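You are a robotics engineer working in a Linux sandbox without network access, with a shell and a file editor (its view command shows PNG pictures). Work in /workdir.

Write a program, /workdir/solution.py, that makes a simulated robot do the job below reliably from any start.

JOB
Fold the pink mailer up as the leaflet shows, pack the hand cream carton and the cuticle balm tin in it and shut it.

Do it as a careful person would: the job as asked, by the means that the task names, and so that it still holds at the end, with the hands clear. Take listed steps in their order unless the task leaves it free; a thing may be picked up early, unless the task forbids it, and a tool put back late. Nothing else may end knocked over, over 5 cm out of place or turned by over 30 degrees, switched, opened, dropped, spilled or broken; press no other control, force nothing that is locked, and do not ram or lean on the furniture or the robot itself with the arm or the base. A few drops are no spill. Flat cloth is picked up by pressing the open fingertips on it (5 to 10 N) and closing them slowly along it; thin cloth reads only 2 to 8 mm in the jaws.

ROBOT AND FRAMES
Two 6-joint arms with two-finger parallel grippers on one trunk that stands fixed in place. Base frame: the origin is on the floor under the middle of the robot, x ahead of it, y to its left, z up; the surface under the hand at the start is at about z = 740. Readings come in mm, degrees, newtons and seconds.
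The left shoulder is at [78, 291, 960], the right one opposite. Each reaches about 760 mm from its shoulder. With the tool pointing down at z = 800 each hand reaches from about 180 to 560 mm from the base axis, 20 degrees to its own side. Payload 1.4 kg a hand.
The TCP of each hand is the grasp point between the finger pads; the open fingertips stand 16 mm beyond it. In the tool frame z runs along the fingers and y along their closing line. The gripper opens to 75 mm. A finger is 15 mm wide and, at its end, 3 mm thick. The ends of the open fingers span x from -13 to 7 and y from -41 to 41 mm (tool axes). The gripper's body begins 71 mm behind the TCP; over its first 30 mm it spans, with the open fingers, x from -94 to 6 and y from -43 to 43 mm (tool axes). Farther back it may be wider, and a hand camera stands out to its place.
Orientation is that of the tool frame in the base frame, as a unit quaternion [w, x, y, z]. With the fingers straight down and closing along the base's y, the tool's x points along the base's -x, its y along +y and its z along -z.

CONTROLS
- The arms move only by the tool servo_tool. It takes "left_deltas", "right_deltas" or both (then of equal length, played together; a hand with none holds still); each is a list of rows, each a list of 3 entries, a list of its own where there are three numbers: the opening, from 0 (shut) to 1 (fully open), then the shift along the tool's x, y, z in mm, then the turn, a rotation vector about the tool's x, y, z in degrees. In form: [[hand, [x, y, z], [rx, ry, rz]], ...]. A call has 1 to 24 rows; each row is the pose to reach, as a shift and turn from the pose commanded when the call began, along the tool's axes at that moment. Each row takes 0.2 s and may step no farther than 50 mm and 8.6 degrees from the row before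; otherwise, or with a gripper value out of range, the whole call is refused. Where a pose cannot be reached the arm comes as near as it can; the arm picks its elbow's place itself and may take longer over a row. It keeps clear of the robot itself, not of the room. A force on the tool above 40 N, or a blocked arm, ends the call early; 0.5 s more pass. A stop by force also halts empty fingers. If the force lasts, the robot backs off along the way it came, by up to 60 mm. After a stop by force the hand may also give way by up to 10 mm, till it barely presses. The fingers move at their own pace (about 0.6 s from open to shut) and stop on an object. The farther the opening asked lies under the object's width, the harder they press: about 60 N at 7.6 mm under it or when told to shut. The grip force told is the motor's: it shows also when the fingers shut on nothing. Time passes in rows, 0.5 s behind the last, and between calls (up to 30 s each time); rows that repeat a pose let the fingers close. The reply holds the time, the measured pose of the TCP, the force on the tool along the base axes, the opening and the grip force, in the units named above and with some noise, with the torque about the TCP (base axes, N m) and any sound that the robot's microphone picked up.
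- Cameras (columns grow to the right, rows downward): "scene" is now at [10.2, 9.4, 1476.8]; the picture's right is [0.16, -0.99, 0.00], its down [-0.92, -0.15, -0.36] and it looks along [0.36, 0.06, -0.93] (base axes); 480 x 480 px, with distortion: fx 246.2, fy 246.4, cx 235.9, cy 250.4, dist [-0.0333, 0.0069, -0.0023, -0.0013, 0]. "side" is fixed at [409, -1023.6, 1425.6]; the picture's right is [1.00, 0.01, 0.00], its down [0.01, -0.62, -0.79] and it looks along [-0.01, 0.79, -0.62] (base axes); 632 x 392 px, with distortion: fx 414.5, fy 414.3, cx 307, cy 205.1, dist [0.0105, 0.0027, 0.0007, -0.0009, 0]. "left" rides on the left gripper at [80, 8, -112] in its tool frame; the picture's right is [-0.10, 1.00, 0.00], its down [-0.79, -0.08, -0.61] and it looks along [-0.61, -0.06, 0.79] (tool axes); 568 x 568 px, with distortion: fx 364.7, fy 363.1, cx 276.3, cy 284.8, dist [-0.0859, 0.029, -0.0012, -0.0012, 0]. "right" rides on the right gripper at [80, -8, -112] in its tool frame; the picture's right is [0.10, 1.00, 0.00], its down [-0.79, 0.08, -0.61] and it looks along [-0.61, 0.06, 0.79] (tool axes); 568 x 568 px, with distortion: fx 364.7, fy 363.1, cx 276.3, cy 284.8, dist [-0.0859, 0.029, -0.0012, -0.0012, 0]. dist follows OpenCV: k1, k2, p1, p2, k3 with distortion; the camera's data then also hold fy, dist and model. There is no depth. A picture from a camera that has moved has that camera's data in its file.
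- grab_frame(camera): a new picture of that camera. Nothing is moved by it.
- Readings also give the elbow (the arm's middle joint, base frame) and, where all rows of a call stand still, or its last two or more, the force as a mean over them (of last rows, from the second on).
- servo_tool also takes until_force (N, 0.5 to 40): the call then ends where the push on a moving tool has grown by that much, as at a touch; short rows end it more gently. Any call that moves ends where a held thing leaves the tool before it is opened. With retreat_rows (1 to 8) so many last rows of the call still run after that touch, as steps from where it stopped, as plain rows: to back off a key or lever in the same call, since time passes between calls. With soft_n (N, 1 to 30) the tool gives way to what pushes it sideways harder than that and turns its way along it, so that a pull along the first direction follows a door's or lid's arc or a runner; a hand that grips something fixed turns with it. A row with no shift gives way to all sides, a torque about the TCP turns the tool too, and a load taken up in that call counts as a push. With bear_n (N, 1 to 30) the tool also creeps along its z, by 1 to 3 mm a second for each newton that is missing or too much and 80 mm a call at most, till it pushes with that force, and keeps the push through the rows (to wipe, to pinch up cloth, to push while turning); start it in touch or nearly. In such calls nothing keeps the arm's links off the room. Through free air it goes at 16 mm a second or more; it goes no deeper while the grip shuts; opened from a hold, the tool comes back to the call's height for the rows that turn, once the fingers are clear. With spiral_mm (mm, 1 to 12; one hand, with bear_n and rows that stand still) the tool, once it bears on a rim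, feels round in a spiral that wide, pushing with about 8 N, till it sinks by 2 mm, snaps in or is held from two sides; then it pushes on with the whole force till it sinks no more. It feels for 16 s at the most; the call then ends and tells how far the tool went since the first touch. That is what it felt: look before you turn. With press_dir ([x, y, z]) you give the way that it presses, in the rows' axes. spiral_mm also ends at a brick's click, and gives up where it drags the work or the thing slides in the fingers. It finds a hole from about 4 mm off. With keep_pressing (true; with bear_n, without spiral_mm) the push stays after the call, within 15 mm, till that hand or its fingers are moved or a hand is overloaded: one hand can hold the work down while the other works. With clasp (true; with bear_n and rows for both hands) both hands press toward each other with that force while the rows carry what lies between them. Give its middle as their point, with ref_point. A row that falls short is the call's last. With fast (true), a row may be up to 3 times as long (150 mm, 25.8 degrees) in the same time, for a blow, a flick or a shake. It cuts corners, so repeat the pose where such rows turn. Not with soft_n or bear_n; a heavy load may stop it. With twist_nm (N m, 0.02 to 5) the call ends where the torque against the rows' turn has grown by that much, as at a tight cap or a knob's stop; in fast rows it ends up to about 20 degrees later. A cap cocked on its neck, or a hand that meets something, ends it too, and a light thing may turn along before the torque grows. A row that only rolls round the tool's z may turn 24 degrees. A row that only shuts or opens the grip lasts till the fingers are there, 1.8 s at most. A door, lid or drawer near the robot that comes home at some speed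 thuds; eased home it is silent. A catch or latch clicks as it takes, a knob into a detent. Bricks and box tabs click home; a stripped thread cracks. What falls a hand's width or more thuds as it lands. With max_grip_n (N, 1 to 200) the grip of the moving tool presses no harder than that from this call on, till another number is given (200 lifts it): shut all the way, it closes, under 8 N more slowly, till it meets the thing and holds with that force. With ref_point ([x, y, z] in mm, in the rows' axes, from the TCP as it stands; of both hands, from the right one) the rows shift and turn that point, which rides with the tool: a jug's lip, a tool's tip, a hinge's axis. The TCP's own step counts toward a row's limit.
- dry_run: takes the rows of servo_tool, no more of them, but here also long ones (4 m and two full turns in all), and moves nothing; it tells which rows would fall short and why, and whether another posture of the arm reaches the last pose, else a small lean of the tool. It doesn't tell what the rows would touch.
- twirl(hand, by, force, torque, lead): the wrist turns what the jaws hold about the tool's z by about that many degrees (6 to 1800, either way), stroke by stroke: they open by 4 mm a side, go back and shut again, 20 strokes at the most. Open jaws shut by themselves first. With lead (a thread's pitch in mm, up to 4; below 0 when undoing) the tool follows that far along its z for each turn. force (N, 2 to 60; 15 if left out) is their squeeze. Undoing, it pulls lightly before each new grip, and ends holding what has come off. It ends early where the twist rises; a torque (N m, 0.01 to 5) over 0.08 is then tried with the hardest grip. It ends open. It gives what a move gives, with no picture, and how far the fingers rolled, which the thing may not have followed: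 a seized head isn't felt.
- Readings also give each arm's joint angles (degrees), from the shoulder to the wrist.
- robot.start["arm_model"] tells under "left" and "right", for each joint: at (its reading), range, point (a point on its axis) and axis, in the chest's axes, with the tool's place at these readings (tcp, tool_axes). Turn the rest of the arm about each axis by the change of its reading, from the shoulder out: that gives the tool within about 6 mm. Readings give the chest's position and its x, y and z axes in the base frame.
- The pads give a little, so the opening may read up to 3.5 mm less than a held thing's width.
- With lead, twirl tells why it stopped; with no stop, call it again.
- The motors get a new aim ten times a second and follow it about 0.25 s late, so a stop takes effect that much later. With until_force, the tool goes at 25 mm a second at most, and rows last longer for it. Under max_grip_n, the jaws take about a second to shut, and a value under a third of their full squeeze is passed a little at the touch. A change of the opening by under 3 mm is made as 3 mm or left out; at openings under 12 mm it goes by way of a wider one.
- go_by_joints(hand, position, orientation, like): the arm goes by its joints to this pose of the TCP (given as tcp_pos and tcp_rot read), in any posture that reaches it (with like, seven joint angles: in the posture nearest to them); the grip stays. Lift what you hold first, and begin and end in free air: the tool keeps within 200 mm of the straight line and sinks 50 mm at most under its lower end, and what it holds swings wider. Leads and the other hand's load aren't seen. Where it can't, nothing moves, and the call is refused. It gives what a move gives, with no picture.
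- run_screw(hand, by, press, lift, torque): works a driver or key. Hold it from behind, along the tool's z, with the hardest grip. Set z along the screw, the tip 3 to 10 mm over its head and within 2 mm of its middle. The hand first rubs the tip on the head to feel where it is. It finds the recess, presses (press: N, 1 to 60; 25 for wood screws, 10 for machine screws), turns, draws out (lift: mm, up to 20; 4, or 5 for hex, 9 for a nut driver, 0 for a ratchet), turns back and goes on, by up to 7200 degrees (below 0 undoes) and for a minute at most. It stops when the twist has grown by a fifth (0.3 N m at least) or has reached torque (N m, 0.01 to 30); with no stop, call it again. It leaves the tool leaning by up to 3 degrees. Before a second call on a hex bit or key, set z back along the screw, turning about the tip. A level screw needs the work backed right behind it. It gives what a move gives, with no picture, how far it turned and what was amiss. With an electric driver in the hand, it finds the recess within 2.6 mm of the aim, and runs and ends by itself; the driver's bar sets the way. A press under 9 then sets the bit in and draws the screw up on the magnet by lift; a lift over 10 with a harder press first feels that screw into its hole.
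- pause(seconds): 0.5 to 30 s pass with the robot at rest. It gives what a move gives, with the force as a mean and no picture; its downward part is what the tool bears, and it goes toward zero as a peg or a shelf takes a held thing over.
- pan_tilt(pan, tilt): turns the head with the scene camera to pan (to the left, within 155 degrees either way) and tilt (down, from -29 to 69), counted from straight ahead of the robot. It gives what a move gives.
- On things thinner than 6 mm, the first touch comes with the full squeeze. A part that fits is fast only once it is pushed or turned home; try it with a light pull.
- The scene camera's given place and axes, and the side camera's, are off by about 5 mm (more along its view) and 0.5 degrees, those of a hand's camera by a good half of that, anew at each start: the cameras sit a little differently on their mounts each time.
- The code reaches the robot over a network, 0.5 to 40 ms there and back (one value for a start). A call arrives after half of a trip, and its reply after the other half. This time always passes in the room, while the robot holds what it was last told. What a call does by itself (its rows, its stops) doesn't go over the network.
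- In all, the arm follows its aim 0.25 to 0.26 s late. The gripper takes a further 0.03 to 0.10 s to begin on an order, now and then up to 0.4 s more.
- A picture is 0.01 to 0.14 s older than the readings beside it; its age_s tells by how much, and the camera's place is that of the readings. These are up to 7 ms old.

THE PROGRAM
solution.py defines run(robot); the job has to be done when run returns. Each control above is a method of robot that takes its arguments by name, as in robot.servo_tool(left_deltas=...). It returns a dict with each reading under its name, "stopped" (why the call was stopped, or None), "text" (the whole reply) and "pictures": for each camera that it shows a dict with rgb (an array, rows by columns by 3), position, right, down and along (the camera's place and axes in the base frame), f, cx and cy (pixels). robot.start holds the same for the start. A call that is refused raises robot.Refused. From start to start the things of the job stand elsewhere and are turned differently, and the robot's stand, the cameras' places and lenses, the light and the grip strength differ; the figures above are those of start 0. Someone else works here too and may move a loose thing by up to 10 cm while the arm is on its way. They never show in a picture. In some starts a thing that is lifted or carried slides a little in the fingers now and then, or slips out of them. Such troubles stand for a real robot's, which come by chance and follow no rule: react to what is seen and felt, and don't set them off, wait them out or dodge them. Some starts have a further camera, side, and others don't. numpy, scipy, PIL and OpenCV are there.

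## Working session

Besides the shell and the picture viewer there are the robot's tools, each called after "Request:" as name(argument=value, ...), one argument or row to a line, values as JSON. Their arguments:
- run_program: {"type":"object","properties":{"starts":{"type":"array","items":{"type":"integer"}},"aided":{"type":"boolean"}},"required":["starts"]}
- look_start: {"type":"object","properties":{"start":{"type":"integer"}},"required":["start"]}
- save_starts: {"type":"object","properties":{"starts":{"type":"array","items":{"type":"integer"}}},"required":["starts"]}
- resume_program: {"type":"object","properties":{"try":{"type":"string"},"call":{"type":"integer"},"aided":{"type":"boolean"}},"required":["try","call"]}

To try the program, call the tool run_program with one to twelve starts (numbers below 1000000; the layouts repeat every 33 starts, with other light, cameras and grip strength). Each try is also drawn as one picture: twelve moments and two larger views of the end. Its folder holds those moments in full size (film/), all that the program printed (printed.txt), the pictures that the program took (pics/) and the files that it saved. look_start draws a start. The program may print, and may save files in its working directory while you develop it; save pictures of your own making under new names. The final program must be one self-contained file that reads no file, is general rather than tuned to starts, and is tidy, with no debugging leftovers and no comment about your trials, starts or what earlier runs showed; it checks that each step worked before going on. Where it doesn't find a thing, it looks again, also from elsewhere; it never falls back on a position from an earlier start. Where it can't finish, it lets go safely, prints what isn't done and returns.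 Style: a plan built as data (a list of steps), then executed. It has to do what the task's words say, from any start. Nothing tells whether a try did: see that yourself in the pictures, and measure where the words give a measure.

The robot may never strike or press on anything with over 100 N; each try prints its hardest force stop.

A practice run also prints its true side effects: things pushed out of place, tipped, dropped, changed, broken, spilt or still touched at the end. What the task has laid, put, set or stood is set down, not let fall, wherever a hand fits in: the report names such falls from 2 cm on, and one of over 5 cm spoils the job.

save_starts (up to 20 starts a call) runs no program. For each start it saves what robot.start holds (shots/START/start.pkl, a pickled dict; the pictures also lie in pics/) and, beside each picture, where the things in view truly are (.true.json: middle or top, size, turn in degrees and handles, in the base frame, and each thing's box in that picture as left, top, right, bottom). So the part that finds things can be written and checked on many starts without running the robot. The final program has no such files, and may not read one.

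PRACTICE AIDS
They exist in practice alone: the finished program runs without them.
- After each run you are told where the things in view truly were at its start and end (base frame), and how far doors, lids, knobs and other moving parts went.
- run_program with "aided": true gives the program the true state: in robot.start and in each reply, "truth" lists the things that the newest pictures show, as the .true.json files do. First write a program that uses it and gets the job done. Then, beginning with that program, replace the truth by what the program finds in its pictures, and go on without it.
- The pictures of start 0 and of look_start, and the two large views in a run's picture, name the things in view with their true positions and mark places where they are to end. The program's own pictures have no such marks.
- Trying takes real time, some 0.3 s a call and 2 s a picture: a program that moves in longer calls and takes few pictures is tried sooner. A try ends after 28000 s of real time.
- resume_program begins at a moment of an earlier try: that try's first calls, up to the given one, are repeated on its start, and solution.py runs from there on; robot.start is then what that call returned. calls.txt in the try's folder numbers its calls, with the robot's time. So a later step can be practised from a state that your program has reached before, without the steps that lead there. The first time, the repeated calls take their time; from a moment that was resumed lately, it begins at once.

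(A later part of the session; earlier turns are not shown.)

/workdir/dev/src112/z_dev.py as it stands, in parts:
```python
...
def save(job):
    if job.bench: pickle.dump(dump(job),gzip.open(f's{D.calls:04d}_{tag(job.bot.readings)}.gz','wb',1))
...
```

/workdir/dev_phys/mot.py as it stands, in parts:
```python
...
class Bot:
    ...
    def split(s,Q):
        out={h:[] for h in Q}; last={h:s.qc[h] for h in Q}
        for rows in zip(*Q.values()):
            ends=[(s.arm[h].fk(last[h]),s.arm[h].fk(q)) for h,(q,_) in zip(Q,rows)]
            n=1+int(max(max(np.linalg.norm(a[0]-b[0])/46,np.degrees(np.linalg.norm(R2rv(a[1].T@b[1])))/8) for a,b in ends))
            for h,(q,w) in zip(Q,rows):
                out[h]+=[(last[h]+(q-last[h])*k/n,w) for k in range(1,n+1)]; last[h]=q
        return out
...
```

```bash
cd /workdir && cat src/g_eyes.py src/c_motion.py; cat mont.py
```

```text
# ============================================================================================================== looking

PARKED = {hand: np.array([290, -SIDE[hand] * 520, 975.0]) for hand in HANDS}
MIDDLE = (0, 78, 0)                                 # of the flat blank


def calibration_poses(arm, blank, count):
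    """Postures as unlike each other as can be, from which the hand's camera sees the flat blank well."""
    random, found = np.random.default_rng(0), []
    for roll, side, lean, far, *target in random.uniform([-105, -50, -15, 210, -70, 10], [105, 50, 45, 300, 70, 130],
                                                         (40 * count, 6)):
        target = blank.point(*target, 0)
        out = arm.outward(target)
        tool = turn(out, side) @ arm.radial(target, lean) @ turn(UP, roll)
        sight = tool @ [-.61, 0, .79]
        tip = target - far * sight - tool @ [80, 0, -128]
        if sight[2] < -.55 and (tip + HAND_HULL @ tool.T)[:, 2].min() > TABLE + 70 and clear_of_plate(tip, tool, 25):
            q = arm.solve(tip, tool)
            if q is not None and q[2] > 45 and q[3] < 84 and abs(q[5]) < 112:
                found.append((q, tip, tool))
    joints, chosen = np.array([q for q, _, _ in found]) * [3, 2, 2, 1, 1, .5], [0]
    while len(chosen) < min(count, len(found)):
        chosen.append(int(np.linalg.norm(joints[:, None] - joints[chosen], axis=2).min(1).argmax()))
    return [found[k][1:] for k in sorted(chosen, key=lambda k: found[k][0][5])]


class Job:
    """Takes the pictures, and keeps what they have shown: the bench, the mailer's state and the things' poses."""

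    def __init__(self, robot):
        self.bot, self.tries = Bot(robot), Counter()
        self.state = self.seen = self.scene_place = self.bench = self.lead = self.depth = self.doubted = None
        self.things, self.packed, self.lid_home = {}, set(), False
        self.moved, self.fixed = set(), set()

    @property
    def box(self):
        return frame_at(self.state)

    def angle(self, name):
        return self.state[SLOT[name]]

    def expect(self, angles):
        """Note where creases should come to rest; the next look seeks them over their whole range."""
        self.state = changed(self.state, angles)
        self.moved |= set(angles)

    def fix(self, angles):
        """Note creases that are held at these angles from now on."""
        self.state, self.seen = changed(self.state, angles), changed(self.seen, angles)
        self.fixed |= set(angles)

    def picture(self, camera):
        return self.bot.call('grab_frame', camera=camera)['pictures'][camera]

    def mount(self, hand, picture):
        (tcp, tool), (at, look) = read_pose(self.bot.readings, hand), read_camera(picture)
        return (at - tcp) @ tool, tool.T @ look

    def view(self, camera):
        picture = self.picture(camera)
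        if camera == 'scene':
            return View(picture, self.scene_place or read_camera(picture), SCENE_SLACK)
        place = self.bot.arm[camera].camera(*self.bot.posture(camera), self.mount(camera, picture))[0]
        return View(picture, place, HAND_SLACK)

    def park(self, hands=HANDS):
        """Take the hands out to the sides, where they hide nothing from the scene camera."""
        self.bot.move({hand: [self.bot.via(hand, PARKED[hand], self.bot.arm[hand].radial(PARKED[hand], 10), 75)]
                       for hand in hands}, step=45)

    def find_blank(self):
        view = self.view('scene')
        flat, _ = search_mailer(view, np.r_[420, 0, 0, np.zeros(len(CREASES))], range(0, 360, 6))
        fit = fit_mailer(flat, np.r_[10, 10, 4, np.zeros(len(CREASES))], [view])
        if fit.share < .6:
            raise Trouble('the flat blank is not in sight')
        return fit.state, view

    def sight_blank(self, hand, state, reach):
        """Where the hand's camera is, as the flat blank tells it."""
        picture, blank = self.picture(hand), frame_at(state)
        posture, mount = self.bot.posture(hand), self.mount(hand, picture)
        view = View(picture, self.bot.arm[hand].camera(*posture, mount)[0], np.full(6, reach / 3))
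        fit = fit_mailer(state, np.zeros(len(state)), [view], np.geomspace(reach, 3, 6))
        at, look = fit.places[0]
        if fit.share > .6 and fit.matched > 40:
            return Sighting(hand, posture, mount, (blank.local(at), blank.axes.T @ look), fit.information)

    def calibrate(self):
        """Learn where the hands and the cameras truly are, from many views of the flat blank."""
        self.scene_place = None
        self.bot.call('pan_tilt', pan=0, tilt=66)
        self.park()
        first, _ = self.find_blank()
        state, sightings = first.copy(), []
        for hand in HANDS:
            self.bot.arm[hand].cal = CAL_MEAN.copy()
            for k, (tip, tool) in enumerate(calibration_poses(self.bot.arm[hand], frame_at(first), 14)):
                with suppress(Trouble):
                    self.bot.move({hand: [Way(tip, tool, free=True)]}, step=45)
                seen = self.sight_blank(hand, state, 40 if k < 4 else 20)
                if seen:
                    sightings.append(seen)
                    state[:3] = calibrate_arms(self.bot.arm, sightings, first[:3])
            self.park([hand])
        last, view = self.find_blank()
        if length(last[:2] - first[:2]) > 2.5 or abs(wrap(last[2] - first[2])) > 1:
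            raise Trouble('the blank has been moved')
        if min(sum(seen.hand == hand for seen in sightings) for hand in HANDS) < 8:
            raise Trouble('too few views show the blank')
        view.slack = np.r_[6, 6, 8, 3, 3, 3]
        view.place = self.scene_place = fit_mailer(state, np.zeros(len(state)), [view]).places[0]
        self.state, self.seen, self.bench = state, state.copy(), Bench(view, state)
        self.depth = max(390, self.bench.edge + 100)
        self.lead = 'left' if 80 < state[2] % 360 < 260 else 'right'
        for thing in (CARTON, TIN):
            pose, score = search_bench(view, self.bench, thing)
            if score > .45:
                self.things[thing.name] = pose

    def lookout(self, hand):
        """Where a hand's camera sees the whole mailer, aslant from its own side."""
        corners = np.vstack(panel_corners(self.state))[:, :2]
        centre = np.r_[(corners.min(0) + corners.max(0)) / 2, TABLE]
        tip = np.array([np.clip(centre[0] - 75, 270, 420), centre[1] - SIDE[hand] * 225, TABLE + 200])
        out = unit((tip - centre) * [1, 1, 0])
        return self.bot.via(hand, tip, tool_axes(-out * sin(28) - UP * cos(28), out), 75)

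    def fitted(self, state, views, shift=6):
        slack = np.r_[shift, shift, shift / 3, [0 if name in self.fixed else 10 if name in self.moved else 3
                                                 for name in CREASES]]
        fit = fit_mailer(state, slack, views)
        return fit._replace(state=np.r_[fit.state[:3], np.maximum(fit.state[3:], 0)])

    def look(self):
        """Bring the mailer's state up to date from both hands' cameras and the scene camera."""
        self.bot.move({hand: [self.lookout(hand)] for hand in HANDS}, step=40, grip=200)
        views = [self.view(camera) for camera in (*HANDS, 'scene')]
        self.bot.restart()
        self.interpret(views)

    def look_again(self):
        """Seek the mailer all over the bench, with every folded crease in doubt, and look from where it is found."""
        self.park()
        self.state = search_mailer(self.view('scene'), self.state, range(-180, 180, 6))[0]
        self.moved |= {name for name in CREASES if self.angle(name) > 5}
        self.look()

    def best_fit(self, guess, views):
        sought = search_mailer(views[-1], guess, range(-30, 31, 6))[0]
        fit = max((self.fitted(state, views) for state in (guess, sought)), key=lambda fit: fit.matched)
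        state = fit.state
        for name in (name for name in CREASES if name in self.moved - self.fixed):
            state = changed(state, {name: search_crease(state, views, name, np.arange(0, 101, 5))})
        return max(fit, self.fitted(state, views), key=lambda fit: fit.matched)

    def interpret(self, views):
        """Begin from the state that is expected; if that fits badly, from the one seen last, or from halfway."""
        fits = []
        for part in (0, 1, .5):
            if not any(fit.share > .75 for fit in fits):
                fits.append(self.best_fit(self.state + part * (self.seen - self.state), views))
        fit = max(fits, key=lambda fit: fit.matched * fit.share)
        if fit.share < .55:
            raise Trouble('the mailer is not seen as expected')
        self.state, self.seen, self.moved = fit.state, fit.state.copy(), set()

    def refine(self, hand):
        """Check from close by that the mailer lies where it was seen, and take its pose from there. Where a whole
        look has borne out a pose that a close view failed to show, that pose stands."""
        view = self.view(hand)
        view.slack = 2.5 * HAND_SLACK
        fit = fit_mailer(self.state, np.r_[2.5, 2.5, .8, np.where(self.state[3:] > 5, 5, .5)], [view])
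        if fit.share > .45:
            self.state, view.place = np.r_[fit.state[:3], self.state[3:]], fit.places[0]
        elif self.doubted is None or length(self.doubted - self.state[:2]) > 5:
            self.doubted = self.state[:2].copy()
            raise Trouble('the mailer is not where it was seen')
        return view


# =============================================================================================================== motion

# A waypoint of the fingertips. What is left out stays as it is. push is the force (and torque) that the hand is to
# exert there, rows the least number of rows to take, and free makes the arm go there by its joints.
Way = namedtuple('Way', 'tip tool width push rows free', defaults=(None, None, None, None, 1, False))
NO_PUSH = np.zeros(3)


class Bot:
    """Moves the fingertips along waypoints, making up for the joints' softness and friction."""

    def __init__(self, robot):
        self.robot, self.readings = robot, dict(robot.start)
        self.arm = {hand: Arm(robot.start, hand) for hand in HANDS}
        self.width = {hand: min(75, self.opening(hand)) for hand in HANDS}
        self.sent, self.sent_q, self.aim, self.aim_q, self.loaded_q, self.push, self.sense = ({} for _ in range(7))
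        self.clicks, self.carrying = 0, None
        for hand in HANDS:
            self.sent[hand], self.sent_q[hand] = read_pose(self.readings, hand), self.joints(hand)
            self.take_over(hand)

    def take_over(self, hand):
        """Plan on from where the hand is."""
        self.aim_q[hand] = self.loaded_q[hand] = self.joints(hand)
        self.aim[hand], self.push[hand], self.sense[hand] = self.tip(hand), np.zeros(6), np.zeros(6)

    def rebase(self, hand):
        """Command the pose where the hand is. Rows count from the commanded pose, which a stop leaves unknown."""
        self.sent[hand], self.sent_q[hand] = read_pose(self.readings, hand), self.joints(hand)
        with suppress(Trouble):
            self.call('go_by_joints', hand=hand, position=self.readings[hand + '_tcp_pos'],
                      orientation=self.readings[hand + '_tcp_rot'], like=self.readings[hand + '_joint angles'])

    def restart(self, hands=HANDS):
        for hand in hands:
            self.rebase(hand)
            self.take_over(hand)

    def call(self, control, **arguments):
        try:
            reply = getattr(self.robot, control)(**arguments)
        except self.robot.Refused as refusal:
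            raise Trouble(f'{control} was refused: {refusal}')
        self.readings.update(reply)
        self.clicks += reply['text'].count('click')
        return reply

    def wait(self, seconds):
        self.call('pause', seconds=seconds)

    def opening(self, hand):
        return self.readings[hand + '_gripper_width']

    def joints(self, hand):
        """The joint angles, made finer than their readings by the TCP's pose."""
        rough = np.array(self.readings[hand + '_joint angles'])[JOINTS]
        return self.arm[hand].inverse(*read_pose(self.readings, hand), rough, margin=-5)[0]

    def posture(self, hand):
        q = self.joints(hand)
        return q, np.clip((self.sent_q[hand] - q)[0] / .15, -1, 1)

    def tip(self, hand):
        p, tool = self.arm[hand].true_chain(*self.posture(hand))[:2]
        return p + tool @ TIP, tool

    def via(self, hand, tip, tool, width=None):
        """A waypoint in free air, where the tool may lean as the wrist needs, and keep farther off the shoulder."""
        arm = self.arm[hand]
        for shift in range(0, 70 if arm.reach(tip) < 280 else 1, 10):
            moved = tip + shift * arm.outward(tip)
            leaned = arm.eased(moved, tool)
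            if arm.solve(moved - 5 * arm.outward(tip), leaned) is not None:
                break
        return Way(moved, leaned, width, NO_PUSH, free=True)

    def move(self, paths, step=30, grip=None):
        """Follow a list of waypoints with each hand named, side by side, in rows of at most `step` mm."""
        saved = [dict(d) for d in (self.aim, self.aim_q, self.loaded_q, self.push, self.sense, self.width)]
        rows = {hand: [] for hand in paths}
        try:
            for k in range(max(map(len, paths.values()))):
                ways = {hand: self.completed(hand, path[k] if k < len(path) else Way()) for hand, path in paths.items()}
                count = max(self.rows_needed(hand, way, step) for hand, way in ways.items())
                for hand, way in ways.items():
                    rows[hand] += self.rows_to(hand, way, count)
        except Trouble:
            self.aim, self.aim_q, self.loaded_q, self.push, self.sense, self.width = saved
            raise
        self.send(rows, **({} if grip is None else {'max_grip_n': grip}))

    def completed(self, hand, way):
        now = (*self.aim[hand], self.width[hand], self.push[hand])
        tip, tool, width, push = (old if new is None else new for old, new in zip(now, way))
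        return way._replace(tip=tip, tool=tool, width=width, push=np.r_[push, np.zeros(6 - len(push))])

    def landing(self, hand, way):
        """Whether the fingertips come down close to the table, so that they have to slow down."""
        return way.tip[2] < min(TABLE + 15, self.aim[hand][0][2] - 8)

    def rows_needed(self, hand, way, step):
        tip, tool = self.aim[hand]
        motion = max(length(way.tip - tip) / step, angle_between(tool, way.tool) / min(6, step / 3))
        motion = 1 + 2 * motion if self.landing(hand, way) else motion
        return max(way.rows, int(np.ceil(motion + length((way.push - self.push[hand])[:3]) / 5 - 1e-6)))

    def rows_to(self, hand, way, count):
        arm, rows = self.arm[hand], []
        (tip, tool), first, width, push = self.aim[hand], self.aim_q[hand], self.width[hand], self.push[hand]
        last = arm.nearly(way.tip, way.tool) if way.free else first
        for t in 1 - np.linspace(1, 0, count + 1)[1:] ** (2 if self.landing(hand, way) else 1):
            aim = tip + (way.tip - tip) * t, tool @ from_rotvec(t * to_rotvec(tool.T @ way.tool))
            q = arm.between(first, last, t) if way.free and last is not None else arm.nearly(*aim, self.aim_q[hand])
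            if q is None or last is None:
                raise Trouble(f'the {hand} hand cannot reach {way.tip.round()}')
            self.width[hand], self.push[hand] = width + (way.width - width) * t, push + (way.push - push) * t
            loaded = q + arm.give(q, self.push[hand])
            self.sense[hand] = np.clip(self.sense[hand] + (loaded - self.loaded_q[hand]) / .25, -1, 1)
            self.aim[hand], self.aim_q[hand], self.loaded_q[hand] = aim, q, loaded
            rows.append((arm.clip(loaded + BIAS + TRAIL * self.sense[hand]), self.width[hand]))
        return rows

    def within_limits(self, rows):
        """The rows, split where they step farther than servo_tool allows."""
        out, last = {hand: [] for hand in rows}, dict(self.sent_q)
        for row in zip(*rows.values()):
            ends = [(self.arm[hand].pose(last[hand]), self.arm[hand].pose(q)) for hand, (q, _) in zip(rows, row)]
            parts = 1 + int(max(max(length(a[0] - b[0]) / 46, angle_between(a[1], b[1]) / 8) for a, b in ends))
            for hand, (q, width) in zip(rows, row):
                out[hand] += [(last[hand] + (q - last[hand]) * k / parts, width) for k in range(1, parts + 1)]
                last[hand] = q
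        return out

    def deltas(self, hand, rows):
        """The rows as servo_tool takes them."""
        (tcp, tool), deltas = self.sent[hand], []
        for q, width in rows:
            self.sent[hand], self.sent_q[hand] = self.arm[hand].pose(q), q
            deltas.append([float(np.clip(width / 75, 0, 1)), ((self.sent[hand][0] - tcp) @ tool).tolist(),
                           np.degrees(to_rotvec(tool.T @ self.sent[hand][1])).tolist()])
        return deltas

    def send(self, rows, stops=3, **options):
        """Send rows of (joint angles, opening). A few stops that are part of the work do not end the move: those
        where a grip eases off a flap, and those where a hand that is to bear on something gets no farther."""
        while any(rows.values()):
            rows = self.within_limits(rows)
            deltas = {hand + '_deltas': self.deltas(hand, rows[hand][:24]) for hand in rows}
            reply, done = self.call('servo_tool', **deltas, **options), min(24, *map(len, rows.values()))
            stop = reply['stopped'] or ''
            eased = 'left the tool' in stop
            bearing_on = 'blocked' in stop and any(hand in stop and self.push[hand].any() for hand in HANDS)
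            if stop and (self.carrying or not stops or not (eased or bearing_on)):
                self.restart()
                raise Trouble(stop)
            for hand, short in re.findall(r'(left|right) hand out of reach.*?: rows? ([\d, -]+)', reply['text']):
                if hand in rows and str(done) in re.findall(r'\d+', short):
                    self.restart([hand])
                    raise Trouble(f'the {hand} hand fell short of its pose')
            if stop:
                done, stops = min([done, *map(int, re.findall(r'in row (\d+)', reply['text']))]) - eased, stops - 1
            rows = {hand: hand_rows[done:] for hand, hand_rows in rows.items()}
            if stop:
                self.resume([hand for hand in HANDS if not rows.get(hand) and self.push[hand].any()], stops)

    def resume(self, holding, stops):
        """After a stop, which slackens both hands, make those that hold the box bear down again, a little less."""
        rows = {hand: [(q, self.width[hand]) for q in np.linspace(self.joints(hand), self.sent_q[hand], 8)[1:-1]]
                for hand in holding}
        for hand in HANDS:
            self.rebase(hand)
        self.send(rows, stops)

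    def insist(self, hand):
        """Aim beyond the goal by as much as a load keeps the fingertips short of it."""
        goal = self.aim[hand][0]
        for _ in range(3):
            short = goal - self.tip(hand)[0]
            if length(short) > 3:
                self.move({hand: [Way(self.aim[hand][0] + short * min(1, 10 / length(short)), rows=3)]})

    def settle(self, hand):
        """Nudge the joints that friction has left short of their aim."""
        for _ in range(4):
            if length(self.tip(hand)[0] - self.aim[hand][0]) < 1.2:
                return
            q, lag = self.posture(hand)
            error, pull = self.aim_q[hand] - q, self.sent_q[hand] - q - BIAS
            error[0] += lag * self.arm[hand].cal[12]
            lead = np.where(error * pull > 0, np.maximum(np.abs(pull), .7 * FRICTION), .8 * FRICTION) * np.sign(error)
            off = np.abs(error) > [.08, .1, .12, .2, .2, .4]
            self.sense[hand] = np.where(off, np.sign(error), self.sense[hand])
            self.send({hand: [(np.where(off, q + error + lead + BIAS, self.sent_q[hand]), self.width[hand])]})
import sys,glob
from PIL import Image,ImageDraw
# mont.py dir pattern cols scale x0 y0 x1 y1 [first last]
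d,pat,cols,sc=sys.argv[1],sys.argv[2],int(sys.argv[3]),float(sys.argv[4]); box=tuple(map(int,sys.argv[5:9])) if len(sys.argv)>8 and sys.argv[7]!='0' else None
fs=[f for f in sorted(glob.glob(f'runs/{d}/pics/*{pat}.png')) if '/000_' not in f]
if len(sys.argv)>9: fs=[fs[int(i)] for i in sys.argv[9].split(',')] if ',' in sys.argv[9] else eval('fs['+sys.argv[9]+']')
ims=[Image.open(f).crop(box) if box else Image.open(f) for f in fs]; ims=[i.resize((int(i.width*sc),int(i.height*sc)),Image.LANCZOS) for i in ims]
w=max(i.width for i in ims);h=max(i.height for i in ims); W=Image.new('RGB',(w*cols,h*((len(ims)+cols-1)//cols)))
for k,(i,f) in enumerate(zip(ims,fs)): ImageDraw.Draw(i).text((3,3),f.split('/')[-1][:-4],fill=(0,255,255)); W.paste(i,(k%cols*w,k//cols*h))
W.save('v.png'); print(W.size,len(fs))
```

```bash
cd /workdir && python - <<'E'
from PIL import Image, ImageDraw
import json
names='621_right 638_right 639_scene 643_scene 645_left 652_scene 656_scene 658_left 665_scene 669_scene 671_left 678_scene'.split()
W=420
im=Image.new('RGB',(W*4,W*3))
for i,n in enumerate(names):
    p=Image.open(f'runs/112_start96/pics/{n}.png').convert('RGB').resize((W,W))
    ImageDraw.Draw(p).text((4,4),n,fill=(255,255,0))
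    im.paste(p,((i%4)*W,(i//4)*W))
im.save('m1.png')
E
```

```text
(no output)
```

View /workdir/m1.png

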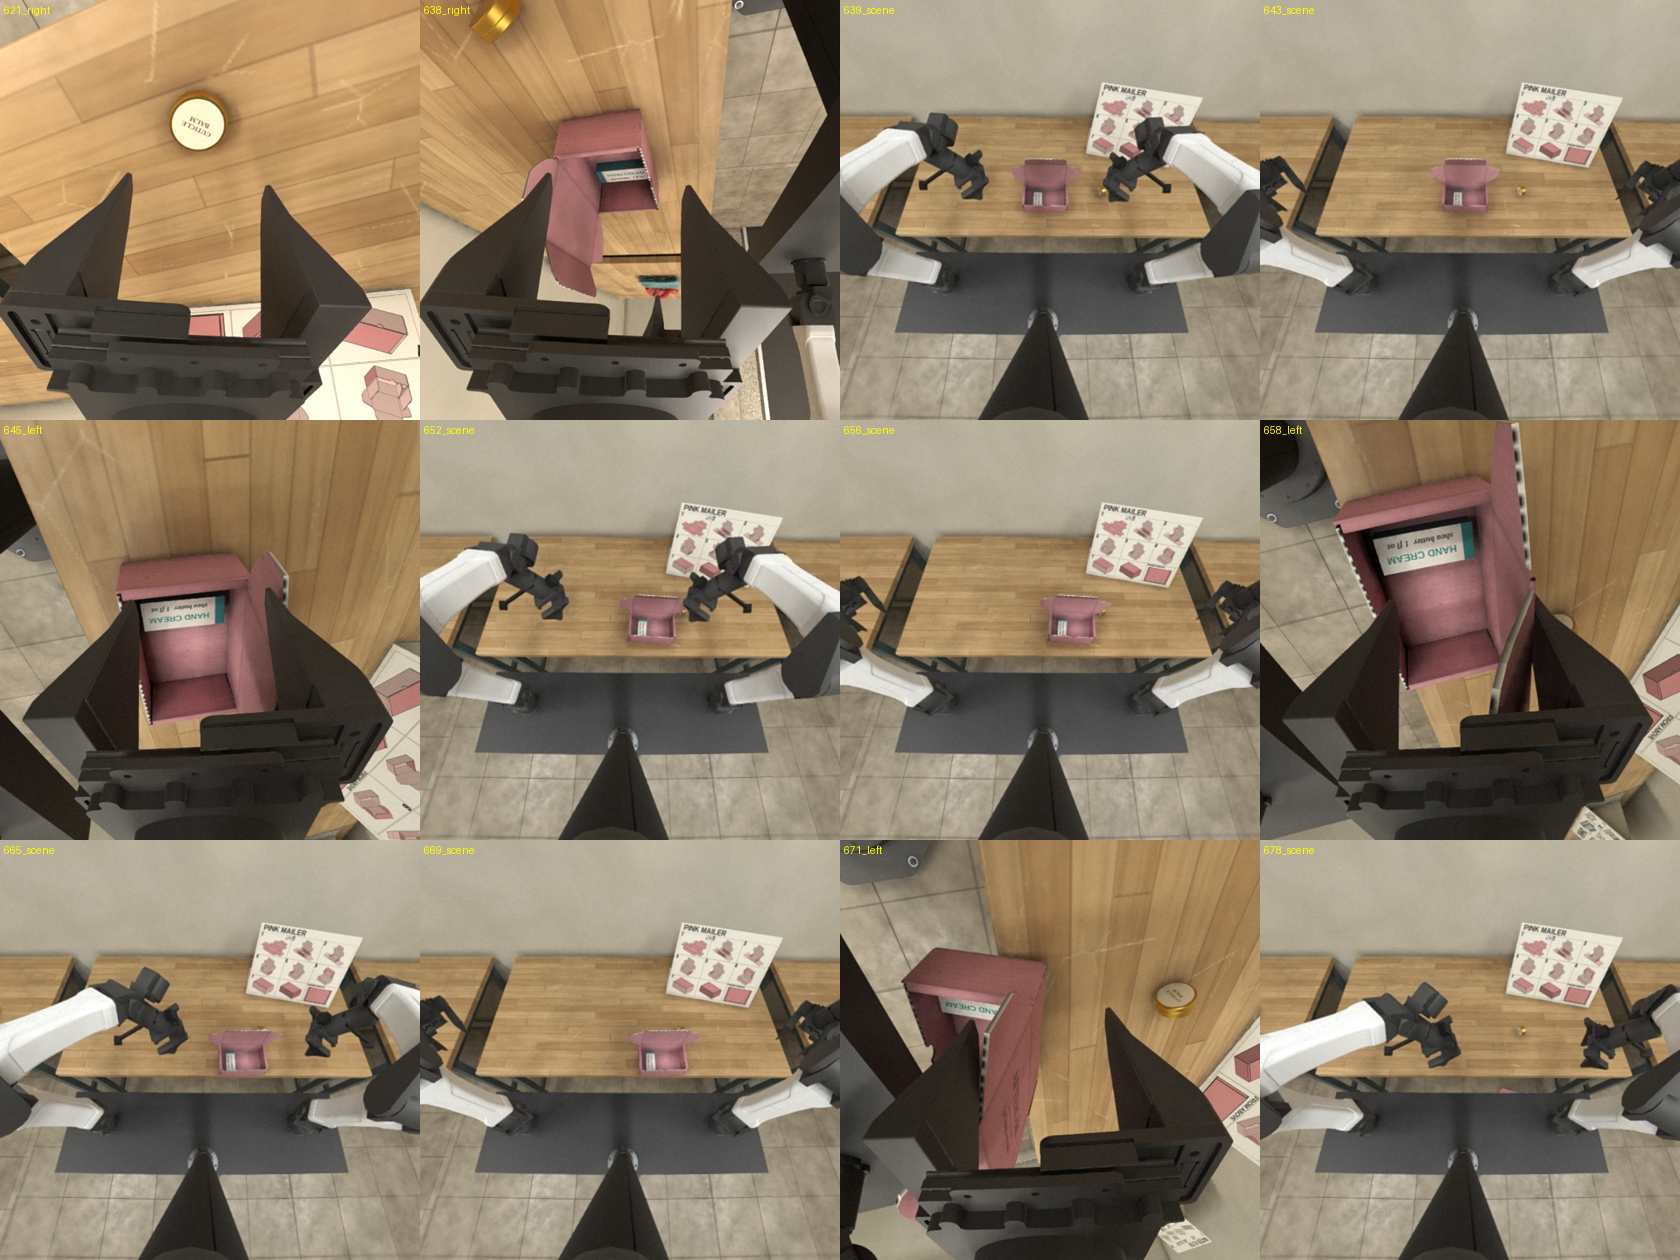

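```bash
cd /workdir && grep -H "left the tool" runs/*/printed.txt | cut -c1-150; python - <<'E'
from PIL import Image, ImageDraw
import glob
S=[91,92,94,95,97,98,100,102,104,105,106]
W=280
im=Image.new('RGB',(W*6,W*4))
for i,s in enumerate(S):
    fs=sorted(glob.glob(f'runs/112_start{s}/pics/*_left.png'))
    p=Image.open(fs[-1]).convert('RGB').crop((130,60,450,380)).resize((W,W),Image.LANCZOS)
    ImageDraw.Draw(p).text((4,4),f'{s} end',fill=(0,255,255))
    im.paste(p,((i%6)*W,(i//6)*2*W))
    f=sorted(glob.glob(f'runs/112_start{s}/film/*.png'))[-1]
    q=Image.open(f).convert('RGB'); w,h=q.size
    q=q.crop((int(w*.2),int(h*.2),int(w*.8),int(h*.7))).resize((W,W),Image.LANCZOS)
    im.paste(q,((i%6)*W,((i//6)*2+1)*W))
im.save('m1.png')
E
```

```text
runs/034_start32/printed.txt:  !! 20 ['stopped in row 14 (left hand): the held thing left the tool; the commanded pose is now the measured one']
runs/042_start32/printed.txt:  !! 142 ['stopped in row 5 (right hand): the held thing left the tool; the commanded pose is now the measured one']
runs/044_start32/printed.txt:  !! 142 ['stopped in row 8 (right hand): the held thing left the tool; the commanded pose is now the measured one']
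runs/047_start32/printed.txt:  !! 213 ['stopped in row 1 (left hand): the held thing left the tool; the commanded pose is now the measured one']
runs/048_start32/printed.txt:  !! 213 ['stopped in row 1 (left hand): the held thing left the tool; the commanded pose is now the measured one']
runs/054_start32/printed.txt:  !! 335 ['stopped in row 8 (left hand): the held thing left the tool; the commanded pose is now the measured one']
runs/057_start32/printed.txt:  !! 362 ['stopped in row 5 (left hand): the held thing left the tool; the commanded pose is now the measured one']
runs/099_start62/printed.txt:pack the hand cream carton: stopped in row 5 (left hand): the held thing left the tool; the commanded pose is now the mea
runs/104_start73/printed.txt:pack the hand cream carton: stopped in row 8 (left hand): the held thing left the tool; the commanded pose is now the mea
runs/104_start73/printed.txt:pack the cuticle balm tin: stopped in row 7 (right hand): the held thing left the tool; the commanded pose is now the mea
runs/104_start99/printed.txt:pack the hand cream carton: stopped in row 5 (left hand): the held thing left the tool; the commanded pose is now the mea
runs/105_start81/printed.txt:pack the cuticle balm tin: stopped in row 5 (right hand): the held thing left the tool; the commanded pose is now the mea
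runs/112_start96/printed.txt:pack the cuticle balm tin: stopped in row 8 (right hand): the held thing left the tool; the commanded pose is now the mea
```

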